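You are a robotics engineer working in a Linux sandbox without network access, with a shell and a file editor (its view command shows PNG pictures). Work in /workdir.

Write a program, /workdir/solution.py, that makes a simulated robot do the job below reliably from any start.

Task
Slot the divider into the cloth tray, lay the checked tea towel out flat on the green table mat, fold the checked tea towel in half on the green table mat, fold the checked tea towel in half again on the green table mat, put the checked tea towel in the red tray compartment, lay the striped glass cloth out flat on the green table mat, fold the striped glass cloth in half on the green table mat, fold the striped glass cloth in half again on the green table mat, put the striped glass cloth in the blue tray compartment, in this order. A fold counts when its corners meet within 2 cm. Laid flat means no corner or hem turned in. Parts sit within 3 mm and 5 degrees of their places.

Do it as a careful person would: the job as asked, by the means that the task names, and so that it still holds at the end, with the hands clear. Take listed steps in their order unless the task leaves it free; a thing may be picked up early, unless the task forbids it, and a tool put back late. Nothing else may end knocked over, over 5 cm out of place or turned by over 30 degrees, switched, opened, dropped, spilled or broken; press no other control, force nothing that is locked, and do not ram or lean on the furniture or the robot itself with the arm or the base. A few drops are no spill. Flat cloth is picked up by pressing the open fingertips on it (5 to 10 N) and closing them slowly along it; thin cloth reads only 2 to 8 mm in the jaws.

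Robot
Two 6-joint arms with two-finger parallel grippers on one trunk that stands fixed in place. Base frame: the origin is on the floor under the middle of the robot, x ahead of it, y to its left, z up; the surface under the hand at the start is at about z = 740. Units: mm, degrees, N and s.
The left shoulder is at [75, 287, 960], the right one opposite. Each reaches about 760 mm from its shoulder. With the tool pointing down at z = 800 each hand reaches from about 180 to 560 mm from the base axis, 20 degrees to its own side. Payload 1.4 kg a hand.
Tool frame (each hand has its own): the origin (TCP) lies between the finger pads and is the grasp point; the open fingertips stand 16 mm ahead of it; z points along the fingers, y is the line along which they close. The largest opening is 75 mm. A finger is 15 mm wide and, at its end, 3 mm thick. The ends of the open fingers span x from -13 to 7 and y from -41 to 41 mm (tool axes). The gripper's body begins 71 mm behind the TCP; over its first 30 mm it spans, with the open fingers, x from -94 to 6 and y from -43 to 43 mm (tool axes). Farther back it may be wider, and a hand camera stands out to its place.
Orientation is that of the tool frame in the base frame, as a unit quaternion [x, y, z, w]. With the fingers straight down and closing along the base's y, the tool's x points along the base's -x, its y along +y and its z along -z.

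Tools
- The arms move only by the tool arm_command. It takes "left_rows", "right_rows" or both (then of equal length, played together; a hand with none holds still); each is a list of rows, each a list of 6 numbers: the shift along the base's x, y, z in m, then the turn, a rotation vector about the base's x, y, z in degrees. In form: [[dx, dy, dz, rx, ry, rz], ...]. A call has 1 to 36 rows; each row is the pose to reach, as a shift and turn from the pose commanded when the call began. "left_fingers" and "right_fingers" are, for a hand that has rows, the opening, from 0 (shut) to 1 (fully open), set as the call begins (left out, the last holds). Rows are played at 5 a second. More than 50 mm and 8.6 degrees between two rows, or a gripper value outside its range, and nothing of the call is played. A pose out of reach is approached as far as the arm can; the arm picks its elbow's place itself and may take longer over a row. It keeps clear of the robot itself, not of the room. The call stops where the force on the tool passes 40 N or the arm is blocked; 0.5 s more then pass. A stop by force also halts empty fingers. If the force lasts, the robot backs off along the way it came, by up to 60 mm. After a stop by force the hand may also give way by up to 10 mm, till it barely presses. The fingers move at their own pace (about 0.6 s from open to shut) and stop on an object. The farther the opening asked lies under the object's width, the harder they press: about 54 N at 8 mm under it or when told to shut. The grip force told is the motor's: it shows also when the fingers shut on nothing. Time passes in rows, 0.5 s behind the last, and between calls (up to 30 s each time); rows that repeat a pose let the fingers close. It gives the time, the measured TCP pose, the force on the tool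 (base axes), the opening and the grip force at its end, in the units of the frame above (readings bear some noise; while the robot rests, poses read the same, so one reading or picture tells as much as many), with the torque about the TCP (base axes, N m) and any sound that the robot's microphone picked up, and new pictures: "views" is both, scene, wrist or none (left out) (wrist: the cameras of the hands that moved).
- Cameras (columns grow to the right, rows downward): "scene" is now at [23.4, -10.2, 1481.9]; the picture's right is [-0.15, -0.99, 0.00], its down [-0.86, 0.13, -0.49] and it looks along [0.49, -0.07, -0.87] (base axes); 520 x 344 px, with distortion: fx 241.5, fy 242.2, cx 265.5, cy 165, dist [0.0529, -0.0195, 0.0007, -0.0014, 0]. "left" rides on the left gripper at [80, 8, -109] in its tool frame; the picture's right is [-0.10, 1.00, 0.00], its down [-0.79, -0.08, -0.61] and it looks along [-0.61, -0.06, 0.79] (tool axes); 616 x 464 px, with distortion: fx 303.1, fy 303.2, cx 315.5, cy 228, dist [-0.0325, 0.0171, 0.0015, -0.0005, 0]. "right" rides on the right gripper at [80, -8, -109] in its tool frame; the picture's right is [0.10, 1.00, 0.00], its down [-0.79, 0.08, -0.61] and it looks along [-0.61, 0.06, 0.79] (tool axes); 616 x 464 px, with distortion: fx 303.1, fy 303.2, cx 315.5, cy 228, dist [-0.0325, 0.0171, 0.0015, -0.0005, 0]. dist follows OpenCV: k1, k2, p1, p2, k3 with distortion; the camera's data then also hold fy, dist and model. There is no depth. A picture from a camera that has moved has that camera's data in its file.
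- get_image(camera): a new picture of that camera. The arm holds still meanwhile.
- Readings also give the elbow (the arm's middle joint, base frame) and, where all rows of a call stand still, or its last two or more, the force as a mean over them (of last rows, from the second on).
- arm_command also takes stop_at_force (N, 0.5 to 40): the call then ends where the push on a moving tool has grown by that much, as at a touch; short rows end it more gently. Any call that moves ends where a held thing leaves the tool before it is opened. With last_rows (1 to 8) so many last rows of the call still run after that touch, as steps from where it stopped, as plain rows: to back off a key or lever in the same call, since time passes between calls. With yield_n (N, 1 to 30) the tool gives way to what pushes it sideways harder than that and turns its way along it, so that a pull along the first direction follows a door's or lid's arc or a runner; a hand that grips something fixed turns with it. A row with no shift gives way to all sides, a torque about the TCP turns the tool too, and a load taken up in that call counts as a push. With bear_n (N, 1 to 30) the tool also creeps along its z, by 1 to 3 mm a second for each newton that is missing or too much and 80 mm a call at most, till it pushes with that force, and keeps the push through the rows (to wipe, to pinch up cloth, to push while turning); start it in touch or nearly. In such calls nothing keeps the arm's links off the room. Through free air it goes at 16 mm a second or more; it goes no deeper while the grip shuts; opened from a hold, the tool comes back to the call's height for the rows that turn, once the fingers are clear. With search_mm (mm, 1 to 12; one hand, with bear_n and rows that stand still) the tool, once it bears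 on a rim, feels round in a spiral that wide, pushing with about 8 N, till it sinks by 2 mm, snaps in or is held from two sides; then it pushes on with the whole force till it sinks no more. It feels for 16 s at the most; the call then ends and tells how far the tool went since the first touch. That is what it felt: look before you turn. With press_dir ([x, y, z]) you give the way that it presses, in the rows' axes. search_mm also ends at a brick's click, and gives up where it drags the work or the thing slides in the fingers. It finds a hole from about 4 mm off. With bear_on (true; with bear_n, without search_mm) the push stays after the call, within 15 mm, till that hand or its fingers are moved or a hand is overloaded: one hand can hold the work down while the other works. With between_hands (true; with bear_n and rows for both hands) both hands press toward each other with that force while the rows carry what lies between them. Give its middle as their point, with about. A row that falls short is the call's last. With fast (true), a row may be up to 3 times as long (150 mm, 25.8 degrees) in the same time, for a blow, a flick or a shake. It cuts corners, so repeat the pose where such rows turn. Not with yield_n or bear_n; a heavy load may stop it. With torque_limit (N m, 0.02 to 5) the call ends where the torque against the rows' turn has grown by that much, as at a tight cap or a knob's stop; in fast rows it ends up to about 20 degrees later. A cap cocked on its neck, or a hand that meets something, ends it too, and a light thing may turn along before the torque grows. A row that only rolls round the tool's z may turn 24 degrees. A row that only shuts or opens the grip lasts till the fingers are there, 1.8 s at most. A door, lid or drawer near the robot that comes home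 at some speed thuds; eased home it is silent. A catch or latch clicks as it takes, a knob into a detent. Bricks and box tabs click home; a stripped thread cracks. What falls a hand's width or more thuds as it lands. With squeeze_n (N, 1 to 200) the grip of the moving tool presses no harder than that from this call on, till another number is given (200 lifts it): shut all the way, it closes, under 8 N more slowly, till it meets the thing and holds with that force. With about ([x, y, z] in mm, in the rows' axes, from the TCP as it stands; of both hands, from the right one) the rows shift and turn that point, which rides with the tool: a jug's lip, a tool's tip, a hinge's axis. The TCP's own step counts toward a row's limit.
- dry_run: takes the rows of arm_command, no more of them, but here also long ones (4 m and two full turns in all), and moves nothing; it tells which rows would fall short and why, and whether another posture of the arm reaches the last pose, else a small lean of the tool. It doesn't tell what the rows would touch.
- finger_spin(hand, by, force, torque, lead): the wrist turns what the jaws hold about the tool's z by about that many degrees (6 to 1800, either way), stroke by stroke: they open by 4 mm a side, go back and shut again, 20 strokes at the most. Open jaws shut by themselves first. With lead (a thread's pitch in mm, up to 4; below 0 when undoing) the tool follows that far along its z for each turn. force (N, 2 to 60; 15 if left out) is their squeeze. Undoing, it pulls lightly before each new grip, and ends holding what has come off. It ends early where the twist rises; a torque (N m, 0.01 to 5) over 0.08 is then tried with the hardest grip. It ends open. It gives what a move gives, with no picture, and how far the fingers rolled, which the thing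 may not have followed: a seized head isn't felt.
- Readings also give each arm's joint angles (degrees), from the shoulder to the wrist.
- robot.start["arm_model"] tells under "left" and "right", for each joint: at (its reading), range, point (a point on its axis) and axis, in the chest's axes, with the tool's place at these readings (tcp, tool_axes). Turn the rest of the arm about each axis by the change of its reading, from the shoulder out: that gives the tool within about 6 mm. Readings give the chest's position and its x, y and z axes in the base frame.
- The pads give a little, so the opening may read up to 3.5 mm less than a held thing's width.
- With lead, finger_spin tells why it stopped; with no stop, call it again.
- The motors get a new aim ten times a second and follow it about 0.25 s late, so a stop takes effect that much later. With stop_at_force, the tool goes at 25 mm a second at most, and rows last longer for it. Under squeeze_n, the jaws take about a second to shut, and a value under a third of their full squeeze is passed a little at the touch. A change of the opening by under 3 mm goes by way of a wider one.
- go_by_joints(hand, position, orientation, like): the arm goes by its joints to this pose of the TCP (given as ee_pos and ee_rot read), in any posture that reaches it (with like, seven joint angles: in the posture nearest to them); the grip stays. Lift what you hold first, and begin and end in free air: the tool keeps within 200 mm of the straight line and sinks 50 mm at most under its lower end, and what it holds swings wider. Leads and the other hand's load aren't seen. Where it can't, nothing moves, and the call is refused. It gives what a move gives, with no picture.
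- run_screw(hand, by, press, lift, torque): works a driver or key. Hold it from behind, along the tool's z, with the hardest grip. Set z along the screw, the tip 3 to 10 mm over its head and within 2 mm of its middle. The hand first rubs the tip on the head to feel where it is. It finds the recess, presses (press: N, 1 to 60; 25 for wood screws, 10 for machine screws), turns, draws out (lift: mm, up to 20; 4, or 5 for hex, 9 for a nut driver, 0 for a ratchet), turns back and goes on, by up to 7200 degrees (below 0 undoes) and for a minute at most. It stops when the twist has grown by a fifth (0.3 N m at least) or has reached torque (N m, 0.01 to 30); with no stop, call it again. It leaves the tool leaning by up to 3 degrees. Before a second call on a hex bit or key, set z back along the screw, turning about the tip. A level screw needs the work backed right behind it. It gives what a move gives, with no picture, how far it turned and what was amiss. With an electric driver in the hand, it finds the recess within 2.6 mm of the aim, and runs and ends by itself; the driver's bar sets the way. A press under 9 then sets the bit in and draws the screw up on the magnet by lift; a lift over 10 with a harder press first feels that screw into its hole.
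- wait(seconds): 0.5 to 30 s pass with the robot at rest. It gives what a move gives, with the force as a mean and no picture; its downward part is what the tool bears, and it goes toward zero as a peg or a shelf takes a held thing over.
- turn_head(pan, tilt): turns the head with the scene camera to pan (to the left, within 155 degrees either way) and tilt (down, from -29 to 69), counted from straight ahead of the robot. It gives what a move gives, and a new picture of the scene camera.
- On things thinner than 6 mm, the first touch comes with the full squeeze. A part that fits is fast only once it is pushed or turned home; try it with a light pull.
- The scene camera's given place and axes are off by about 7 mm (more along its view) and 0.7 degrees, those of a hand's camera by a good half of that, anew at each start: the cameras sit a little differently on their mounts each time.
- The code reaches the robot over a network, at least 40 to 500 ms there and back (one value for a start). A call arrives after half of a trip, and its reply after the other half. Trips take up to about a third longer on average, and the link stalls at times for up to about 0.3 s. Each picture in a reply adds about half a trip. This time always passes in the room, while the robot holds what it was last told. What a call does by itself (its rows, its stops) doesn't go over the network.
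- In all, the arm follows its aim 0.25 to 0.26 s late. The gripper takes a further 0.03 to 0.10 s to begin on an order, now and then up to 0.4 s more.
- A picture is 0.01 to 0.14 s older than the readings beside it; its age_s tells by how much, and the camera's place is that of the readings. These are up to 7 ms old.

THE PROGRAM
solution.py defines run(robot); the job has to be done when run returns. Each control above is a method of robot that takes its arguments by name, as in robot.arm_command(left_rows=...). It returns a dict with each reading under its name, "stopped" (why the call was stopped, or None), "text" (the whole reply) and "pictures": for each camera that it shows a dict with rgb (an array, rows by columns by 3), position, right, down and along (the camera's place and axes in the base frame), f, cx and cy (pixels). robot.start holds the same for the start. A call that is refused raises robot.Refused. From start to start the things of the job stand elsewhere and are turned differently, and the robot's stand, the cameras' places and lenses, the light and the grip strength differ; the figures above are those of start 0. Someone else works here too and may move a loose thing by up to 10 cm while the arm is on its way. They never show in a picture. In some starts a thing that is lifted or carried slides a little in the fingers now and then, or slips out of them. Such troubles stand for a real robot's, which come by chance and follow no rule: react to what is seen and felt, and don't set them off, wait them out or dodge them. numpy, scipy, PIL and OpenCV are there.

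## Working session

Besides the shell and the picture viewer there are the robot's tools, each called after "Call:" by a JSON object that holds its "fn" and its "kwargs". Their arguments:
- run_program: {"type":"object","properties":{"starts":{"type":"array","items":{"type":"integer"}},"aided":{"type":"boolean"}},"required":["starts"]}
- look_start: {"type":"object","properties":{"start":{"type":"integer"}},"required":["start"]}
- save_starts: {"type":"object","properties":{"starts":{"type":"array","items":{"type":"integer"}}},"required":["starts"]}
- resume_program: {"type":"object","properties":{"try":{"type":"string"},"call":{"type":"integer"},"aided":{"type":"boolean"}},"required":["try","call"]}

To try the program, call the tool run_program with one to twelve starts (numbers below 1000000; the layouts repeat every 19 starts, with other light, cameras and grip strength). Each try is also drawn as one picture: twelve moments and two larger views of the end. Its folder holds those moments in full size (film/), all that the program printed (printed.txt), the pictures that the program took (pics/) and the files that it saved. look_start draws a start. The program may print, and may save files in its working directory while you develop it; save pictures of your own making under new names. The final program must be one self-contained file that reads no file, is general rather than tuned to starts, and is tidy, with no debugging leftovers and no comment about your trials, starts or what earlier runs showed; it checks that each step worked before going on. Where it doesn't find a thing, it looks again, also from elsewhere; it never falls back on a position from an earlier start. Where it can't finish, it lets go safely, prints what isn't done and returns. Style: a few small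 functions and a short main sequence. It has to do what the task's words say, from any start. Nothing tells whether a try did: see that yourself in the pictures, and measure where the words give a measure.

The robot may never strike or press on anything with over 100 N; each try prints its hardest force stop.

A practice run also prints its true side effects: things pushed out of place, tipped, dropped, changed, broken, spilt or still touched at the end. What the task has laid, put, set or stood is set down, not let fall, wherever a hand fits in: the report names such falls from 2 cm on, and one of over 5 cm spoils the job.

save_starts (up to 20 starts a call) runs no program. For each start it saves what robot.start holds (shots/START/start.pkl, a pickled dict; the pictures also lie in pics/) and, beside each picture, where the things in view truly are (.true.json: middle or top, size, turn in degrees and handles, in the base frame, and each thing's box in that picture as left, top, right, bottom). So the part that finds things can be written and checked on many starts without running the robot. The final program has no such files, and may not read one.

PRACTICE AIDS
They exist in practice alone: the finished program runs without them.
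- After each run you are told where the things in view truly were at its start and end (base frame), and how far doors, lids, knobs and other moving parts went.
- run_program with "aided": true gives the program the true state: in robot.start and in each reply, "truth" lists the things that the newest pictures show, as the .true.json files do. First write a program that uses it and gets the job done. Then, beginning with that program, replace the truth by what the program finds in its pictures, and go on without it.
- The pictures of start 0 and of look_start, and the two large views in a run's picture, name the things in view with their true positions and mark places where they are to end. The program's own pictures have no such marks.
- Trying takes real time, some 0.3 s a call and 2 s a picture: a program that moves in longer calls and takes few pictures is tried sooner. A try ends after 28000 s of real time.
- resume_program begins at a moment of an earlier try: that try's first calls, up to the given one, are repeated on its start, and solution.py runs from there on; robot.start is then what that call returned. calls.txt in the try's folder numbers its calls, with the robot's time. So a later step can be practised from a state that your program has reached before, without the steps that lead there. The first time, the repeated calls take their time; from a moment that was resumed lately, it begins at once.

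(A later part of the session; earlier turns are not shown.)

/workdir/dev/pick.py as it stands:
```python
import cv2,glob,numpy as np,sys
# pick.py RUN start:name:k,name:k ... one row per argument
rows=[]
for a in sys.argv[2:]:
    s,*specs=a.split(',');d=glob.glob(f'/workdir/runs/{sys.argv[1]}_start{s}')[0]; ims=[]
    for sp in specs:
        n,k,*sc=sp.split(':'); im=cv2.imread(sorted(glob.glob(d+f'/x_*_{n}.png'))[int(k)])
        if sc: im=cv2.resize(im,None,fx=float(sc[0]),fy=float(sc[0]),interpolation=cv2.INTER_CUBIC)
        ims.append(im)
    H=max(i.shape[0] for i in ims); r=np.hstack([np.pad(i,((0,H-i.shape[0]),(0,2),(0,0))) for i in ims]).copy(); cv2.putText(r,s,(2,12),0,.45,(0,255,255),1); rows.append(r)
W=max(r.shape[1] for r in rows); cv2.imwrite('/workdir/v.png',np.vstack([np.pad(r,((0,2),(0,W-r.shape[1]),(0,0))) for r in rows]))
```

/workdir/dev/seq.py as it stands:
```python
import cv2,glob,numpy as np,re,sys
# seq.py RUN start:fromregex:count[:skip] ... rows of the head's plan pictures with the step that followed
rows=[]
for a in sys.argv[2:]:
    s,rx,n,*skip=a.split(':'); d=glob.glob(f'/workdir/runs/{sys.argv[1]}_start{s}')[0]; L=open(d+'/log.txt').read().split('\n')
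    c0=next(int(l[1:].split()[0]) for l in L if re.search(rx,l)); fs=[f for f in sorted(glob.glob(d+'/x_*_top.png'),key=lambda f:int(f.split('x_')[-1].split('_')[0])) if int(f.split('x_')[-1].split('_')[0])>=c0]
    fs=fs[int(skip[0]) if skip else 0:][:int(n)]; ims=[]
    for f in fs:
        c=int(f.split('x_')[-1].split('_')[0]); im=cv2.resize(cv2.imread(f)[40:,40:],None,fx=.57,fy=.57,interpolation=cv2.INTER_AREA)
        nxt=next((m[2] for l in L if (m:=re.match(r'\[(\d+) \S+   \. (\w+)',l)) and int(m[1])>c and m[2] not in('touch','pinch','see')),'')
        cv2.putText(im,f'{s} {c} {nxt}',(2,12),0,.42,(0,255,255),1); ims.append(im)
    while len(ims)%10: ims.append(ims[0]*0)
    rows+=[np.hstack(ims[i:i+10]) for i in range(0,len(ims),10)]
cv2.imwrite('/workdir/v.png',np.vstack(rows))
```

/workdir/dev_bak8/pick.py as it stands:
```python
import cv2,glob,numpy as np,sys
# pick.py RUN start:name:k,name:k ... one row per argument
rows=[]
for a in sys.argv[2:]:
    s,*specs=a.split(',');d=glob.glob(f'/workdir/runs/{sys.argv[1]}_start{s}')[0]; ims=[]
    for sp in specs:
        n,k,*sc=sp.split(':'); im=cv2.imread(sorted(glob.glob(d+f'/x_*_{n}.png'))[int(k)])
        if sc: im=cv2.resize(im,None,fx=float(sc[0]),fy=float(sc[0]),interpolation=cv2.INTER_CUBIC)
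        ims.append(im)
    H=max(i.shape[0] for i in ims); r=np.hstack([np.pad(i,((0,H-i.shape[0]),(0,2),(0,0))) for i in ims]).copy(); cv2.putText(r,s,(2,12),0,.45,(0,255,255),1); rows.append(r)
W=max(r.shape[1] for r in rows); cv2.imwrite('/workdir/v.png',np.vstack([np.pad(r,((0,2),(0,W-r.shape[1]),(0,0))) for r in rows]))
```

View /workdir/v.png

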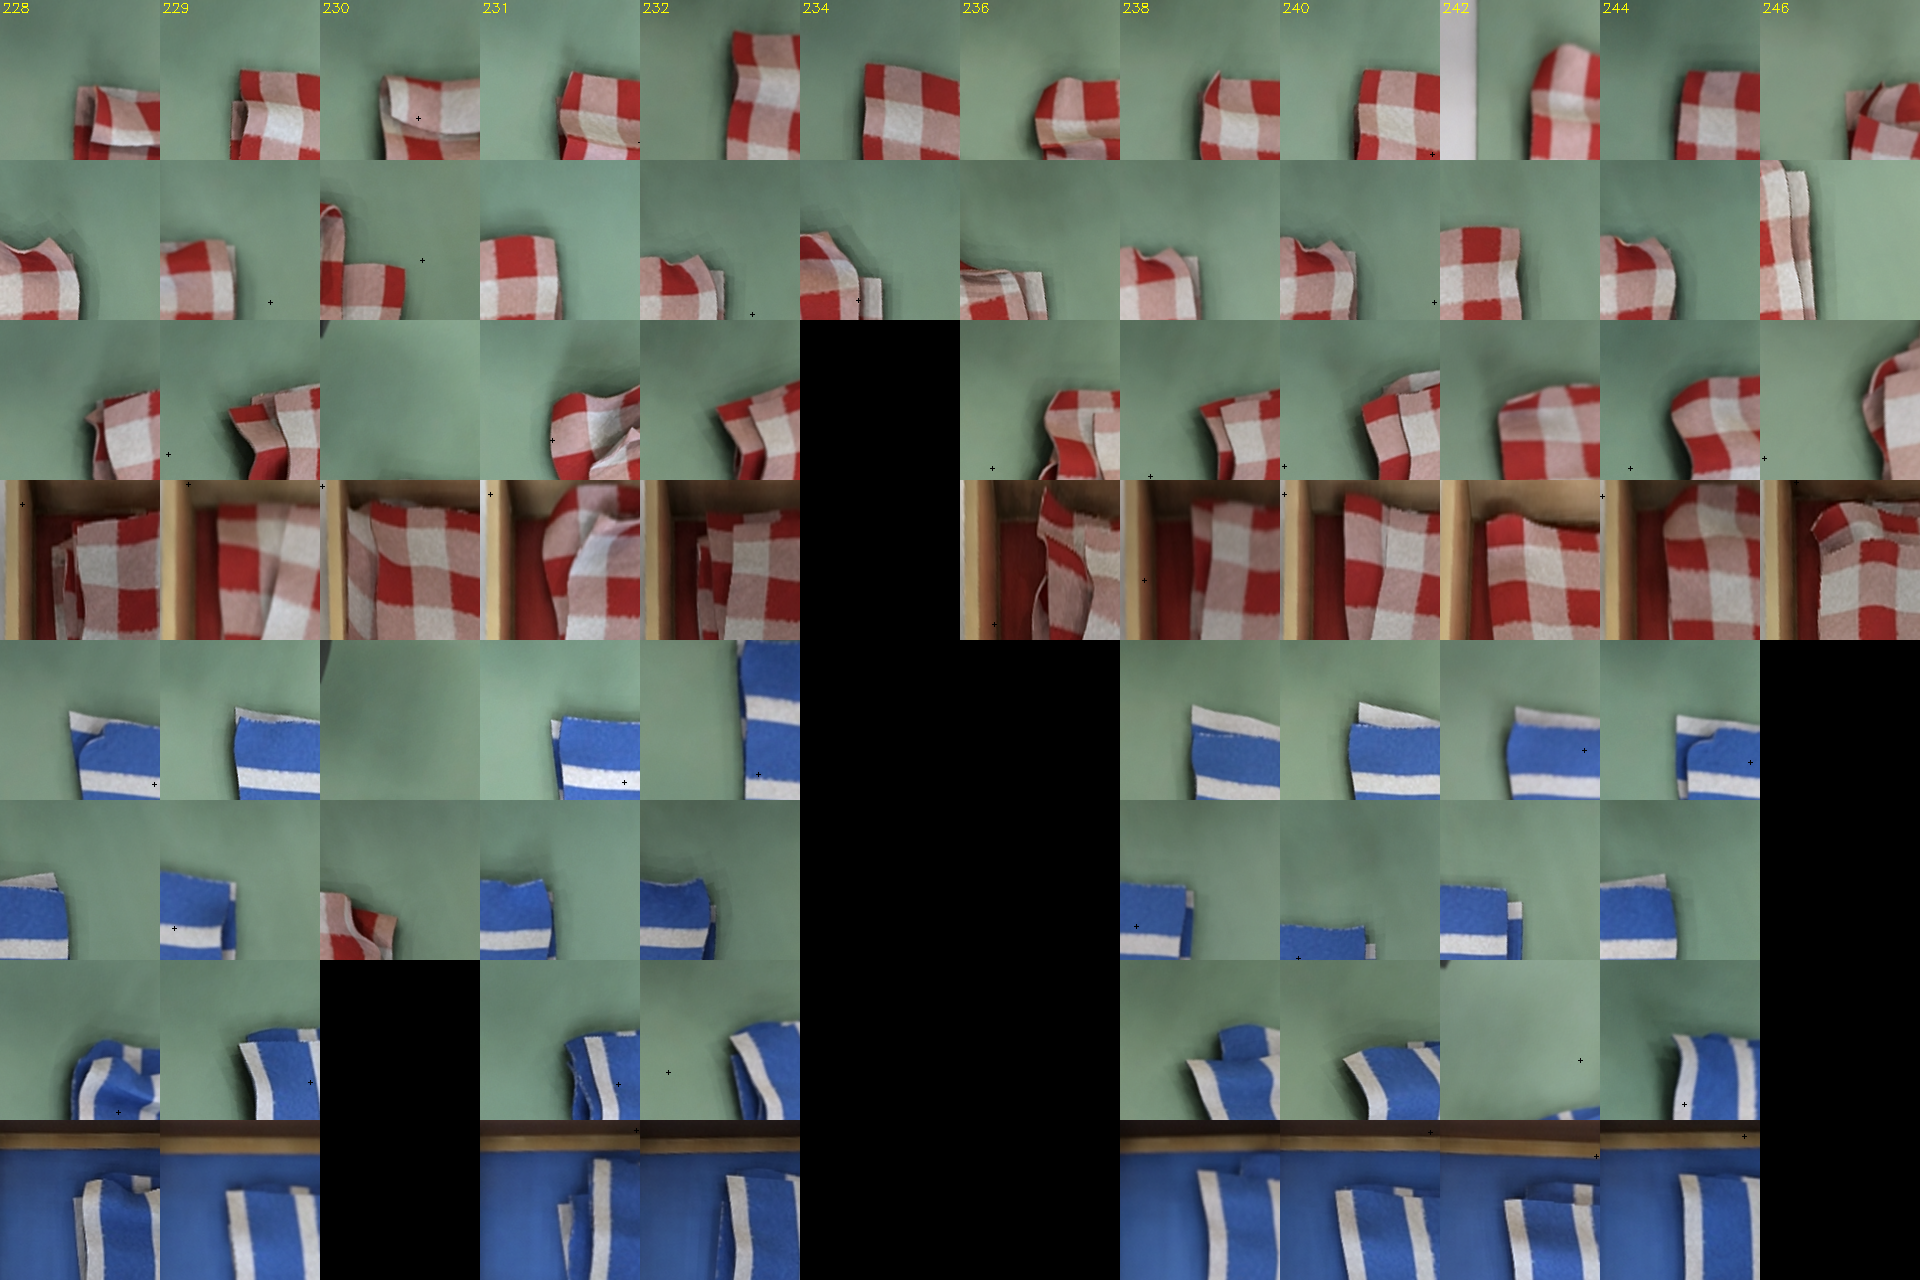

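```bash
cd /workdir; python3 dev/sheet.py 086 half:0:0.55 hturned:0:0.55 quarter:0:0.6 put:0:0.6 half:1:0.55 quarter:1:0.6 put:1:0.6; cp v.png v1.png; grep -hE "MISHAP|force|blocked|TROUB" runs/086_start230/log.txt | cut -c1-220 | head -40; grep -E "JUTS|MISHAP|FOLD" runs/086_start234/log.txt | head -30
```

```text
[67 91s] MISHAP insert_divider stopped in row 1 (right hand): the held thing left the tool; the commanded pose is now the measured one
[146 251s]   . touch |l [607.6 148.3 765.8] e[0. 0. 0.] Fz-1 w39.9 t-0.5 |r [ 616.8 -167.8  787.2] e[0. 0. 0.] Fz-2 w39.6 t1.3 stopped in row 2 (right hand): the force on the tool passed its limit at 40 N (the readings a
[146 251s]     ! ['stopped in row 2 (right hand): the force on the tool passed its limit at 40 N (the readings are from after the stop); the commanded pose is now the measured one']
[146 251s] MISHAP hang stopped in row 2 (right hand): the force on the tool passed its limit at 40 N (the readings are from after the stop); the commanded pose is now the measured one
[147 253s]   . let_go.grip |l [607.8 148.5 765.5] e[0. 0. 0.] Fz0 w39.9 t-0.5 |r [ 599.8 -171.8  767.9] e[0. 0. 0.] Fz1 w39.6 t0.3 stopped in row 1 (right hand): the force on the tool passed its limit at 40 N (the readin
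[147 253s]     ! ['stopped in row 1 (right hand): the force on the tool passed its limit at 40 N (the readings are from after the stop); the commanded pose is now the measured one']
[163 281s]   . stroke |l [621.6 164.5 760. ] e[0. 0. 0.] Fz-0 w7.4 t-0.2 |r [ 628.1 -212.1  780.8] e[0. 0. 0.] Fz-3 w7.2 t1.9 stopped in row 2 (right hand): the force on the tool passed its limit at 40 N (the readings ar
[163 281s]     ! ['stopped in row 2 (right hand): the force on the tool passed its limit at 40 N (the readings are from after the stop); the commanded pose is now the measured one']
[163 281s] MISHAP smooth stopped in row 2 (right hand): the force on the tool passed its limit at 40 N (the readings are from after the stop); the commanded pose is now the measured one
[164 282s]   . let_go |l [621.9 164.7 760.3] e[0. 0. 0.] Fz0 w7.4 t-0.3 |r [ 613.4 -213.1  763.5] e[0. 0. 0.] Fz-0 w7.2 t2.2 stopped in row 1 (right hand): the force on the tool passed its limit at 40 N (the readings are
[164 282s]     ! ['stopped in row 1 (right hand): the force on the tool passed its limit at 40 N (the readings are from after the stop); the commanded pose is now the measured one']
[206 367s]   . touch |l [374.2 163.8 761.6] e[0. 0. 0.] Fz1 w7.8 t-0.0 |r [ 627.2 -190.6  766.6] e[0. 0. 0.] Fz-0 w7.3 t-0.1 stopped in row 4 (right hand): the force on the tool passed its limit at 40 N (the readings are
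[206 367s]     ! ['stopped in row 4 (right hand): the force on the tool passed its limit at 40 N (the readings are from after the stop); the commanded pose is now the measured one']
[206 367s] MISHAP smooth stopped in row 4 (right hand): the force on the tool passed its limit at 40 N (the readings are from after the stop); the commanded pose is now the measured one
[285 519s] MISHAP fold_at_edge a corner has slipped
[299 540s] MISHAP smooth out of reach
[383 695s] MISHAP fold_at_edge a corner has slipped
[476 868s]   . touch |l [601.4 137.9 772.7] e[0. 0. 0.] Fz-1 w39.7 t-1.1 |r [608.  -72.8 763.3] e[0. 0. 0.] Fz1 w40.5 t-0.1 stopped in row 6 (right hand): the force on the tool passed its limit at 40 N (the readings are 
[476 868s]     ! ['stopped in row 6 (right hand): the force on the tool passed its limit at 40 N (the readings are from after the stop); the commanded pose is now the measured one']
[476 868s] MISHAP hang stopped in row 6 (right hand): the force on the tool passed its limit at 40 N (the readings are from after the stop); the commanded pose is now the measured one
[541 1013s]   . stroke |l [612.  160.8 760.4] e[0. 0. 0.] Fz1 w8.4 t-2.0 |r [ 610.8 -164.7  767.7] e[0. 0. 0.] Fz0 w8.1 t10.2 stopped in row 2 (right hand): the force on the tool passed its limit at 40 N (the readings ar
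[541 1013s]     ! ['stopped in row 2 (right hand): the force on the tool passed its limit at 40 N (the readings are from after the stop); the commanded pose is now the measured one']
[541 1013s] MISHAP smooth stopped in row 2 (right hand): the force on the tool passed its limit at 40 N (the readings are from after the stop); the commanded pose is now the measured one
[662 1253s]   . turn_round |l [370.9  60.  761.3] e[0. 0. 0.] Fz-0 w7.2 t-0.4 |r [565.3 -95.  789.1] e[0. 0. 0.] Fz-3 w7.6 t-8.1 stopped in row 2 (right hand): the force on the tool passed its limit at 40 N (the readings
[662 1253s]     ! ['stopped in row 2 (right hand): the force on the tool passed its limit at 40 N (the readings are from after the stop); the commanded pose is now the measured one']
[662 1253s] MISHAP turn_round stopped in row 2 (right hand): the force on the tool passed its limit at 40 N (the readings are from after the stop); the commanded pose is now the measured one
[830 1549s]   . see.park |l [357.8  43.3 801.2] e[0. 0. 0.] Fz0 w8.8 t0.7 stopped (left hand): the arm was blocked (arm near the other arm); the commanded pose is now the measured one
[830 1549s]     ! ['stopped (left hand): the arm was blocked (arm near the other arm); the commanded pose is now the measured one']
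[845 1580s]   . touch |l [319.1 -29.  835.3] e[0. 0. 0.] Fz-0 w8.4 t-0.3 |r [575.5 -83.9 835. ] e[0. 0. 0.] Fz-1 w8.4 t0.4 stopped in row 16 (right hand): the arm was blocked (forearm on the other arm); the commanded pos
[845 1580s]     ! ['left hand out of reach, approached as far as the arm can: row 15 (row 15: the arm would meet the other arm; short by 5.0 mm and 1.0 degrees)', 'the right forearm leant on something, up to 12 N', 'stop
[845 1580s] MISHAP smooth stopped in row 16 (right hand): the arm was blocked (forearm on the other arm); the commanded pose is now the measured one
[846 1584s]   . let_go |l [384.9 -27.5 772.4] e[0. 0. 0.] Fz-0 w8.4 t-0.3 |r [631.6 -85.4 759.4] e[0. 0. 0.] Fz-4 w8.4 t-0.0 stopped in row 13 (right hand): the force on the tool passed its limit at 40 N (the readings ar
[846 1584s]     ! ['stopped in row 13 (right hand): the force on the tool passed its limit at 40 N (the readings are from after the stop); the commanded pose is now the measured one']
[853 1595s]   . touch |l [319.6  11.3 849.2] e[0. 0. 0.] Fz-0 w9.0 t-0.1 |r [ 335.6 -179.7  850. ] e[0. 0. 0.] Fz0 w8.3 t0.2 stopped in row 1 (left hand): the arm was blocked (arm near the other arm); the commanded pose 
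[853 1595s]     ! ['left hand out of reach, approached as far as the arm can: row 1 (row 1: the arm would meet the other arm; short by 20.0 mm and 3.0 degrees)', 'right hand out of reach, approached as far as the arm can
[853 1595s] MISHAP smooth stopped in row 1 (left hand): the arm was blocked (arm near the other arm); the commanded pose is now the measured one
[862 1615s]   . touch |l [535.6  38.8 763. ] e[0. 0. 0.] Fz0 w7.9 t0.2 |r [586.8 -66.4 760.4] e[0. 0. 0.] Fz-1 w8.4 t0.0 stopped in row 6 (right hand): the force on the tool passed its limit at 40 N (the readings are fro
[862 1615s]     ! ['stopped in row 6 (right hand): the force on the tool passed its limit at 40 N (the readings are from after the stop); the commanded pose is now the measured one']
[862 1615s] MISHAP smooth stopped in row 6 (right hand): the force on the tool passed its limit at 40 N (the readings are from after the stop); the commanded pose is now the measured one
[868 1626s] MISHAP hang out of reach
[147 292s] FOLD turned area 0.94 [28.5 28.5  6.  22.6] out [4.8 7.1] [249.5 398.9 309.4 409.3] [510.1 -33.3] -3.93
[156 310s] FOLD spread area 1.01 [10.7 10.7  7.5  6.8] out [5.7 8.6] [308.  392.4 309.1 392.7] [514.9 -33.5] -5.66
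[157 310s] JUTS [-50.2 -31. ] -4.72 [316.   -9.8]
[164 324s] JUTS [20.6 23.1] -2.1 [253.6  -9.8]
[187 362s] FOLD half area 1.06 [12.1  2.2  2.2 12.1] out [11.  10.7] [288.  216.3 302.5 211.3] [443.3 -56.6] -3.07
[203 399s] FOLD hturned area 1.06 [9.6 9.6 5.5 5.5] out [13.8  8.3] [197.9 306.1 210.6 296.4] [460.  -32.1] -7.3
[205 402s] JUTS [-35.3 -32.8] -5.85 [309.5  -8.7]
[212 414s] JUTS [24.8 32. ] -4.76 [247.  -32.2]
[219 427s] JUTS [21.1 32.1] -5.29 [248.8 -27.8]
[226 440s] JUTS [21.1 31.8] -5.18 [248.9 -27.6]
[233 452s] JUTS [21.1 32.8] -5.23 [248.4 -27.6]
[240 465s] JUTS [21.  32.6] -5.48 [248.6 -27.5]
[247 478s] MISHAP fold_at_edge the hem will not lie along the table's edge
[251 488s] JUTS [20.1 31.8] -4.99 [249.4 -27.8]
[258 500s] JUTS [20.6 32. ] -5.17 [249.1 -27.4]
[265 513s] JUTS [20.6 31.9] -5.76 [249.1 -27. ]
[272 525s] JUTS [19.3 32. ] -5.51 [249.7 -25.6]
[279 538s] JUTS [21.1 31.1] -5.59 [249.3 -27.8]
[286 550s] JUTS [19.6 30.9] -5.83 [250.1 -26.1]
[303 576s] MISHAP fold_at_edge a corner has slipped
[306 583s] JUTS [33.3 42.5] -4.77 [237.5 -32.9]
[313 596s] JUTS [24.5 42. ] -6.98 [242.1 -21.1]
[320 609s] JUTS [23.  39.4] -6.56 [244.2 -23.1]
[327 622s] JUTS [23.5 38.3] -6.51 [244.5 -24.2]
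[334 634s] JUTS [21.8 38.3] -6.72 [245.4 -22.4]
[341 646s] JUTS [22.  36.1] -5.86 [246.3 -25.4]
[348 659s] MISHAP fold_at_edge the hem will not lie along the table's edge
[381 737s] MISHAP hang a spot on the cloth is out of reach
[387 752s] MISHAP smooth stopped in row 1 (left hand): the arm was blocked (arm near the other arm); the commanded pose is now the measured one
[394 768s] MISHAP smooth out of reach
```

View /workdir/v1.png

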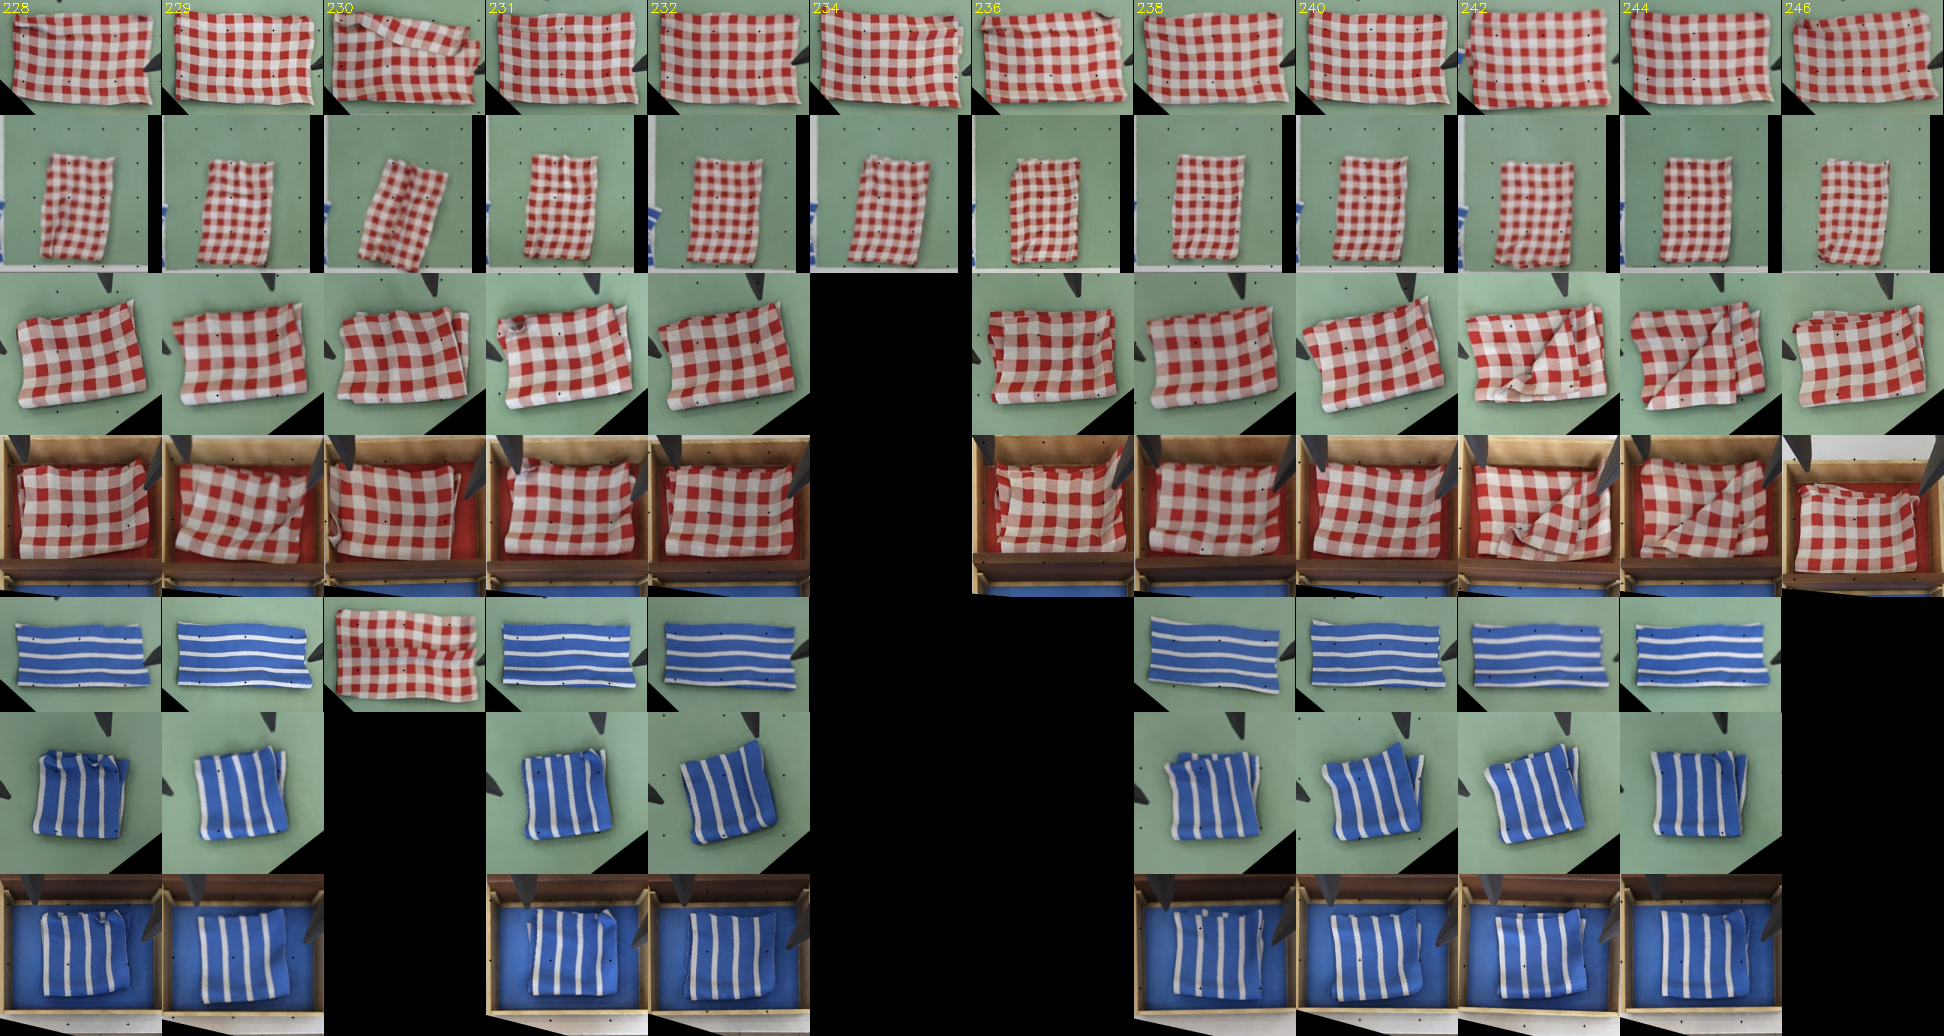

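```bash
cd /workdir; for d in runs/086_*; do echo "== ${d##*t}"; grep -hE "FOLD half|FOLD hturned|SCOOP|LAND|JUT |FOLD quarter" $d/log.txt | sed -E 's/^\[[0-9]+ [0-9]+s\] //; s/  */ /g; s/\[ /[/g; s/ \]/]/g; s/JUT (\S+) .*/J \1/; s/FOLD (\w+) area \S+ \[[^]]*\] out \[[^]]*\] (\[[^]]*\]) \[[^]]*\]/\1 \2/; s/LAND \[[^]]*\] (\S+) \[[^]]*\] (\S+)/L \1 \2/' | tr '\n' ' ' | sed -E 's/(quarter [^J]*)/\1\n/g' | cut -c1-520; echo; done
```

```text
== 228
J 22.08 J 22.32 SCOOP [1.6, 3.0] L 1.6 2.7 half [297. 190.3 301. 200.6] -1.01 hturned [195.1 302. 185.1 310.5] -4.89 J 23.75 J 20.95 SCOOP [2.9, 2.5] L 2.7 2.5 quarter [203.2 148.1 210.6 162.8] 9.05 
J 26.05 J 22.08 SCOOP [2.0, 1.5] L 2.0 1.5 half [275.7 142.1 276. 140.1] 0.28 hturned [140.2 273.1 142.4 285.] -3.99 J 27.23 J 26.89 SCOOP [1.8, 2.4] J 26.51 J 27.74 SCOOP [2.6, 3.4] L 2.6 3.4 quarter [142.7 144.6 148. 137.6] -5.63 

== 229
J 21.48 J 26.59 SCOOP [1.7, 2.1] L 1.7 2.0 half [300.3 205.7 299.1 200.4] -1.84 hturned [196.3 302. 209.1 298.] -4.49 J 24.81 J 28.22 SCOOP [2.3, 2.6] L 2.3 2.6 quarter [218.2 147. 205.8 153.6] 7.01 
J 25.02 J 26.01 SCOOP [1.6, 1.7] L 1.6 1.7 half [292. 146.6 276.1 133.6] -1.24 hturned [141.6 291.9 145. 276.9] -3.45 J 22.62 J 29.24 SCOOP [2.5, 2.5] L 2.5 2.5 quarter [149.3 133.4 151.4 136.4] 5.92 

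== 230
J 20.85 J 20.7 SCOOP [0.0, 1.7] J 18.66 J 27.53 SCOOP [2.0, 0.0] J 20.34 J 26.51 SCOOP [2.1, 2.4] L 1.8 2.2 half [296.4 203.1 306.3 172.3] -1.75 J 20.37 J 31.75 SCOOP [2.2, 1.5] L 2.2 1.9 half [280.3 190. 300.9 191.1] -0.88 hturned [187.2 310.2 172.2 313.4] -15.36 J 19.26 J 31.88 SCOOP [2.5, 2.0] L 2.5 2.0 quarter [196.2 140.2 208.7 147.2] 1.42 
J 24.26 J 26.42 SCOOP [1.8, 2.4] L 1.8 2.1 half [289.9 138.1 274.9 131.8] -3.79 hturned [336.2 431.9 137.7 282.6] 22.24 

== 231
J 23.14 J 24.24 SCOOP [1.9, 1.6] L 1.8 1.6 half [293.8 200.5 308. 206.8] 0.66 hturned [194.8 287. 194.3 302.9] -3.92 J 27.34 J 26.21 SCOOP [3.7, 2.6] L 3.6 2.6 quarter [214. 156.1 209.4 146.8] 8.38 
J 22.94 J 25.45 SCOOP [1.7, 2.1] L 1.7 2.1 half [279.3 135.7 282.7 142.1] -0.81 hturned [140.1 291.2 140.1 276.7] -2.62 J 23.41 J 30.66 SCOOP [2.6, 3.0] L 2.6 3.0 quarter [138.6 137.9 143.2 137.] 6.41 

== 232
J 23.03 J 24.36 SCOOP [1.9, 2.3] L 1.6 1.5 half [307. 189.6 306.9 202.8] -0.83 hturned [200.4 310. 199.9 305.6] -3.77 J 20.8 J 24.18 SCOOP [2.2, 2.6] L 2.1 2.5 quarter [209.4 144.2 209.7 147.1] 10.39 
J 24.35 J 26.97 SCOOP [1.7, 2.2] L 1.7 2.1 half [288.8 136.1 274.7 143.7] -2.78 hturned [136.2 295.1 138. 293.9] -3.71 J 22.6 J 26.67 SCOOP [2.6, 2.6] L 2.6 2.5 quarter [137.2 138.6 153. 145.8] 13.91 

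== 234
J 20.62 J 23.12 SCOOP [1.8, 2.6] L 1.8 2.6 half [288. 216.3 302.5 211.3] -3.07 hturned [197.9 306.1 210.6 296.4] -7.3 J 19.56 J 30.94 SCOOP [1.6, 2.5] 

== 236
J 20.11 J 24.48 SCOOP [2.4, 2.3] L 2.7 2.3 half [290.1 187.7 309.6 188.] 2.19 hturned [184. 296.4 192.3 293.8] -0.32 J 27.81 J 25.94 SCOOP [2.2, 2.4] L 2.2 2.4 quarter [198.9 158. 202.2 142.7] 1.85 

== 238
J 23.5 J 23.9 SCOOP [2.1, 2.1] L 2.1 2.1 half [303.8 190.5 307.4 204.3] 2.27 hturned [199.2 299.4 192.7 307.4] -3.11 J 23.81 J 23.49 SCOOP [2.3, 2.5] L 2.3 2.5 quarter [210.5 148.7 193.8 144.1] 7.33 
J 22.83 J 25.26 SCOOP [1.8, 1.6] L 1.8 1.5 half [281. 148. 282.7 147.] -4.77 hturned [144.9 286.7 144.2 283.2] -5.59 J 27.09 J 25.79 SCOOP [1.9, 2.3] L 1.9 2.3 quarter [152.9 135.1 143.5 128.1] 2.73 

== 240
J 24.99 J 24.93 SCOOP [1.9, 2.2] L 1.9 2.2 half [301.9 205.8 304.8 197.7] -1.17 hturned [200.7 306.6 208.2 298.8] -3.33 J 22.16 J 28.78 SCOOP [2.5, 2.5] L 2.4 2.5 quarter [221. 152.7 211.1 159.3] 13.94 
J 23.09 J 25.0 SCOOP [1.6, 1.9] L 1.7 1.9 half [268.2 146. 276.1 144.1] -1.2 hturned [146. 275. 142.4 290.5] -4.19 J 24.12 J 25.19 SCOOP [2.3, 2.4] L 2.4 2.4 quarter [165.2 130.3 149.5 128.9] 8.09 

== 242
J 25.34 J 19.6 SCOOP [2.5, 1.7] L 2.5 1.7 half [285.1 224.6 306.8 220.9] 1.5 hturned [223.9 301. 225.2 299.] -3.02 J 21.4 J 30.86 SCOOP [2.2, 2.3] L 2.1 2.3 quarter [212.8 148.7 206.2 156.2] 5.24 
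J 27.09 J 22.76 SCOOP [1.9, 1.9] L 1.9 1.9 half [274.1 144. 285.2 138.] -0.19 hturned [144.9 271.5 146.6 286.8] -3.97 J 25.14 J 23.57 SCOOP [2.3, 2.4] L 2.3 2.7 quarter [152.2 137.1 154. 137.1] 11.11 

== 244
J 20.49 J 22.93 SCOOP [2.4, 1.8] L 2.3 1.8 half [291.4 204.8 299.4 200.8] 0.52 hturned [195.3 302.1 200.5 306.9] -1.76 J 25.98 J 24.36 SCOOP [2.9, 2.9] L 2.9 2.8 quarter [191.8 167.5 209.9 152.6] 6.66 
J 24.99 J 24.02 SCOOP [1.9, 1.9] L 1.9 1.9 half [266. 134. 280. 138.7] 0.94 hturned [142.2 280. 141.3 278.6] -2.97 J 20.65 J 28.75 SCOOP [2.3, 2.4] L 2.3 2.4 quarter [154.8 143.5 144. 138.] -1.45 

== 246
J 21.63 J 25.07 SCOOP [3.5, 1.9] L 3.0 1.9 half [269.3 184. 311.7 209.2] 3.61 hturned [205.7 286.7 180.5 302.1] -3.85 J 25.4 J 25.96 SCOOP [3.1, 2.3] L 3.0 2.3 quarter [205.9 147.3 201.1 150.1] 4.78 
```

```bash
cd /workdir; python3 dev/pick.py 086 242,landed:0,scoop:1:0.6,landed:1 244,landed:0,scoop:1:0.6,landed:1 234,landed:0,scoop:1:0.6 228,landed:0,scoop:1:0.6,landed:1 240,landed:0,scoop:1:0.6,landed:1
```

```text
(no output)
```

View /workdir/v.png

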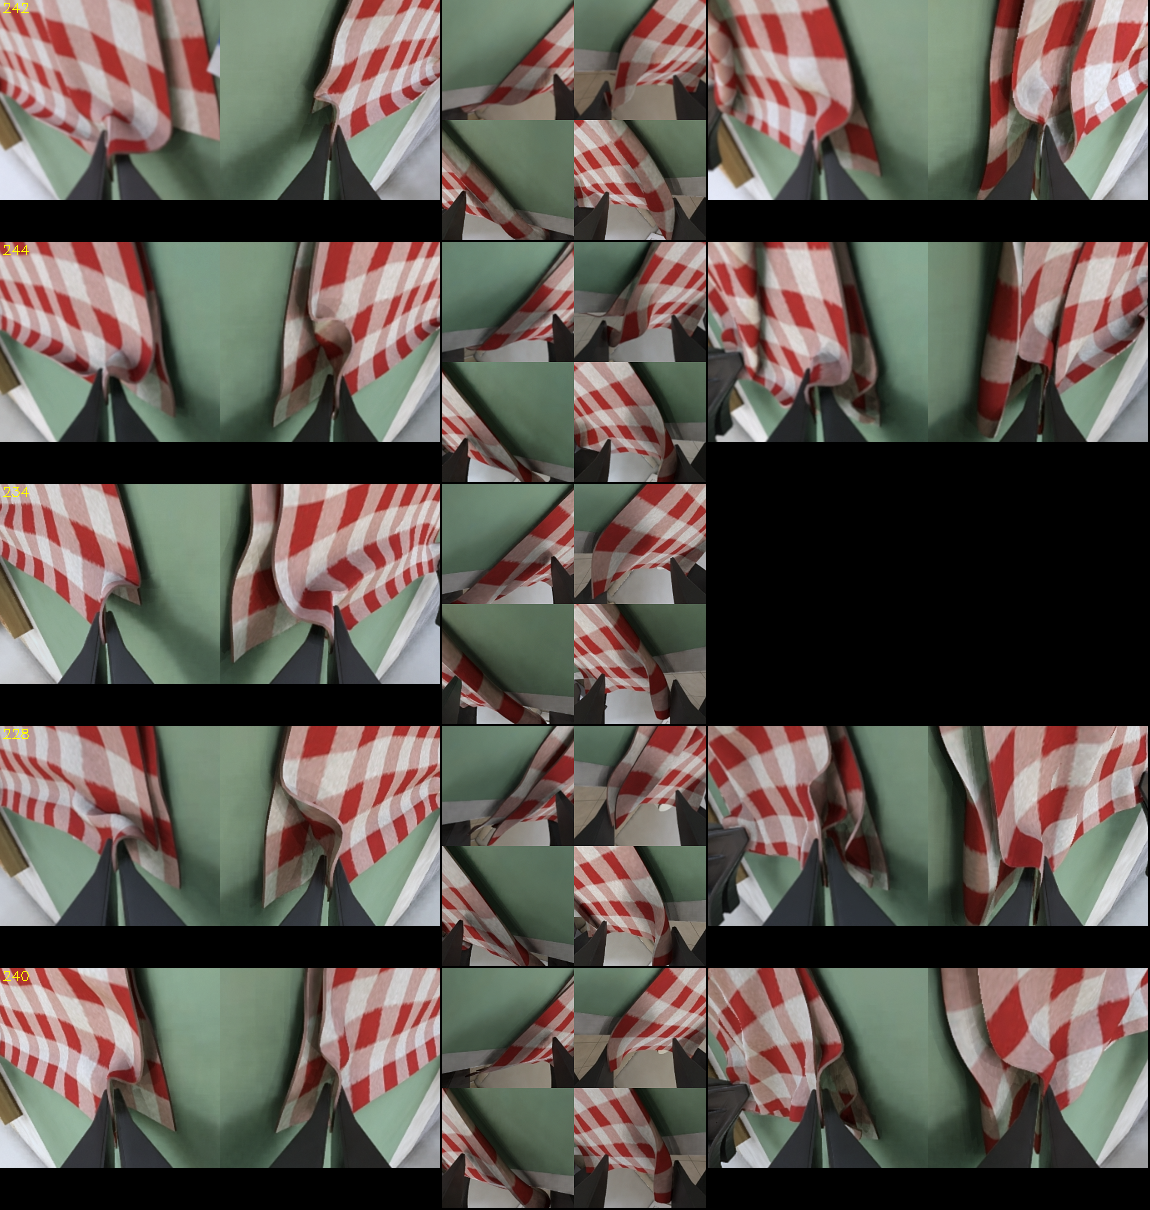

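```bash
cd /workdir; for d in runs/086_*; do echo -n "${d##*t} "; grep -hE "CORNER" $d/log.txt | sed -E 's/^\[[0-9]+ [0-9]+s\] //; s/  */ /g; s/\[ /[/g; s/ \]/]/g; s/CORNER (None|\[[^]]*\]).*/\1/' | tr '\n' ' '; echo; done; python3 dev/sheet.py 086 turned:0:0.5 spread:-1:0.5 target:0:1 target:1:1 target:2:1 target:3:1 target:4:1 target:5:1 target:6:1 target:7:1
```

```text
228 [-17.8 -14.2] [-22. -7.9] [-10.8 -3.] [7.4 16.6] [6. -5.1] [-9.4 3.3] [-14.3 1.9] [-4.5 11.7] 
229 [-20.6 -18.4] [-17.1 -11.4] [-14.3 -12.8] [4.6 5.4] [0.4 -8.6] [-8. 2.6] [-17.1 -5.1] [3.9 8.9] 
230 None None [-24.1 -2.3] [-23.4 2.6] [-12.9 -10.] [2.5 10.3] [-8.7 -14.9] [-24.1 -7.9] 
231 [-33.2 -1.6] [-18.5 3.3] [-29.7 2.6] [-8. 22.2] [-3.8 -10.] [-17.1 -2.3] [-18.5 -5.8] [7.4 6.1] 
232 [-16.4 -19.8] [-20.6 -7.9] [-17.1 -3.7] [6. 21.5] [-4.5 -14.2] [-26.2 -5.1] [-18.5 6.8] [-7.3 24.3] 
234 None [-33.2 -32.4] 
236 [-27.6 4.7] [-19.9 13.1] [-14.3 -0.9] [-6.6 3.3] 
238 [-18.5 3.3] [-13.6 12.4] [-29. 0.5] [-3.8 18.] [3.2 -9.3] [-24.1 -0.9] [-22. -1.6] [-17.1 3.3] 
240 [-26.9 -5.8] [-24.1 -0.2] [-21.3 -5.1] [20. 15.2] None [-4.5 5.4] [-13.6 -6.5] [9.5 13.8] 
242 None None [-16.4 -11.4] [-4.5 0.5] None [-13.6 1.9] [-13.6 -3.] [9.5 11.7] 
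244 [-19.9 -3.] [-12.9 -0.2] [-26.2 -0.2] [-4.5 22.9] [-1.7 -6.5] [-8. 1.9] [-21.3 4.] [4.6 13.1] 
246 [-34.6 -0.2] [-16.4 2.6] [-22. -14.2] [-19.9 6.8] 
```

View /workdir/v.png

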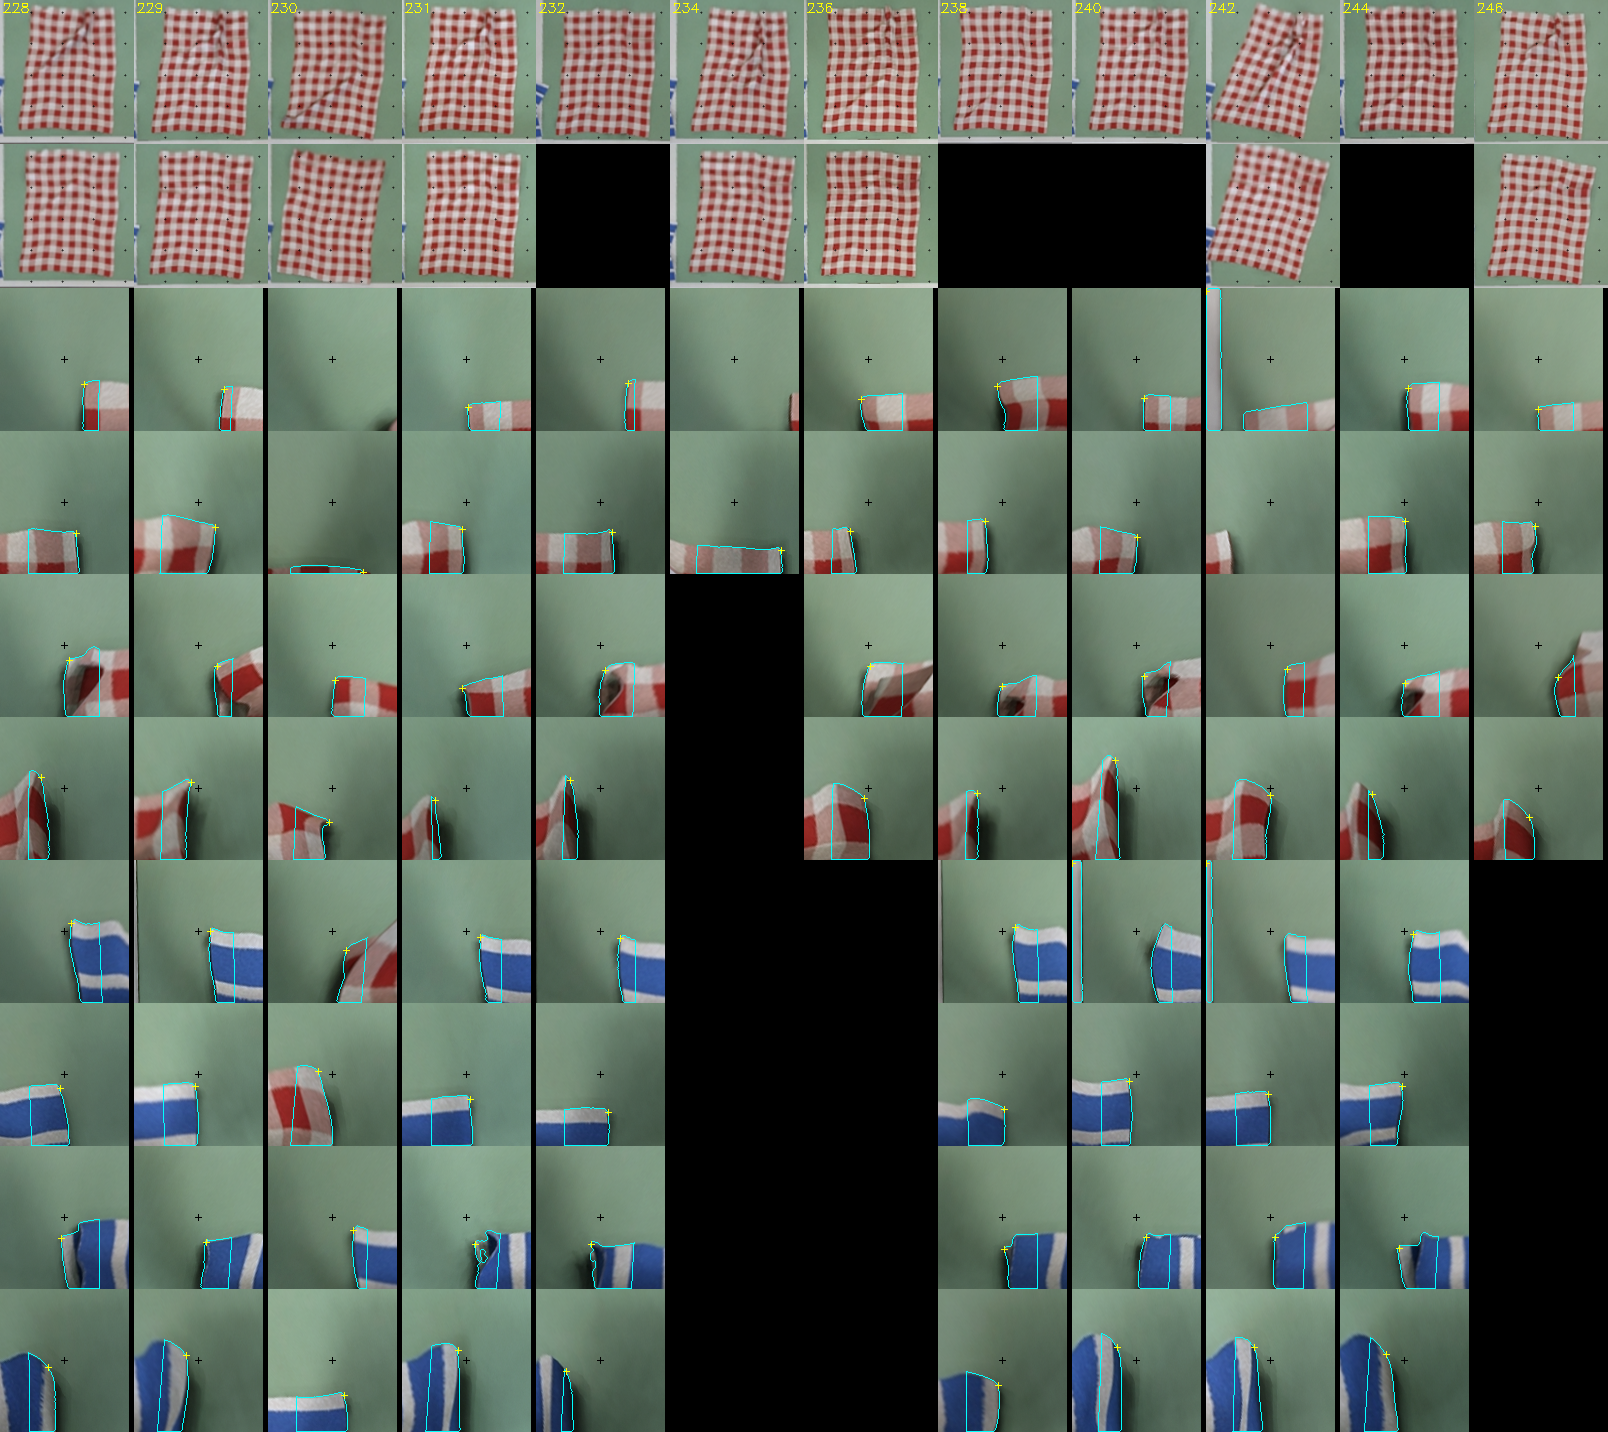

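```bash
cd /workdir; for r in 078 080 081 083 084 086; do for d in runs/${r}_*; do [ -f $d/log.txt ] && echo -n "$(( ${d##*t} % 19 )):$(grep -c 'flat? red' $d/log.txt)/$(grep -c 'flat? blue' $d/log.txt) "; done; echo " <- $r"; done; grep -n -A22 "^def fetch" dev_bak8/p4_fold.py; grep -n "fetch" dev_bak8/p5_job.py; python3 dev/seq.py 086 '228:flat. red:10' '238:flat. red:7' '244:flat. red:10' '231:flat. red:6' '236:flat. blue:10' '238:flat. blue:9' '228:flat. blue:8' '240:flat. blue:8' '244:flat. blue:7'
```

```text
6:4/3 7:5/3 8:6/3 9:5/3 10:5/3 11:0/0 12:5/3 13:11/4 14:4/3 15:7/3 16:5/3 17:4/3  <- 078
4:0/0  <- 080
4:0/0  <- 081
4:0/0  <- 083
0:36/0 1:9/7 3:33/0 5:4/3 7:6/3 9:8/3 11:4/3 13:4/3 14:10/7 16:9/28 17:9/3 18:35/0  <- 084
0:9/8 1:5/3 2:41/31 3:6/3 4:4/5 6:36/0 8:11/28 10:7/9 12:4/8 14:5/3 16:10/7 18:8/28  <- 086
70:def fetch(rig, corners, goal, lift):
71-    """Draws the cloth towards the goal by its leading corner, lifted or under the fingertips, along its diagonal at the last."""
72-    k = ((goal - goal.mean(0)) @ (goal.mean(0) - corners.mean(0))).argmax()
73-    start, end = inset(corners, k, 22 if lift else 16), inset(goal, k, 20 if lift else 10)
74-    bend = np.array([start[0], end[1] + np.clip(start[1] - end[1], *np.multiply([-0.8, 0.8], abs(end[0] - start[0])))])
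75-    way = np.vstack([np.linspace(start, bend, 5), np.linspace(bend, end, 7)[1:]])
76-    arm = rig.left if np.linalg.norm(start - rig.right.points[0, :2]) > 590 else rig.right
77-    way = [xy for xy in way if np.linalg.norm(xy - arm.points[0, :2]) < 620] or [start]
78-    axes = stance(arm, start)
79-    if not lift:
80-        touch(rig, {arm: (start, axes)}, 8, 5)
81-        rig.move({arm: [tip(xy, 0, axes, 5) for xy in way]}, speed=110, hold=1)
82-        rig.move({arm: [raised(arm.pose, 40)]}, speed=100)
83-        return
84-    pinch(rig, {arm: (start, axes)})
85-    rig.move({arm: [tip(start, 20, axes)] + [tip(xy, 25, axes) for xy in way] + [tip(way[-1], 4, axes)]}, speed=150, hold=1)
86-    rig.grip({arm: 40})
87-
88-
89-def stroke(rig, ways, push=4):
90-    """Slides the cloth under the fingertips, {arm: (from, to)}."""
91-    axes = {arm: stance(arm, max(way, key=lambda xy: np.linalg.norm(xy - arm.points[0, :2])), arm.bearing(way[0]))
92-            for arm, way in ways.items()}
46:            attempt(rig, fetch, shape.corners, goal + [0.18 * (goal.mean(0) - shape.middle)[0], size[1] / 3 - 90], size[1] > 300 or step > 0)
```

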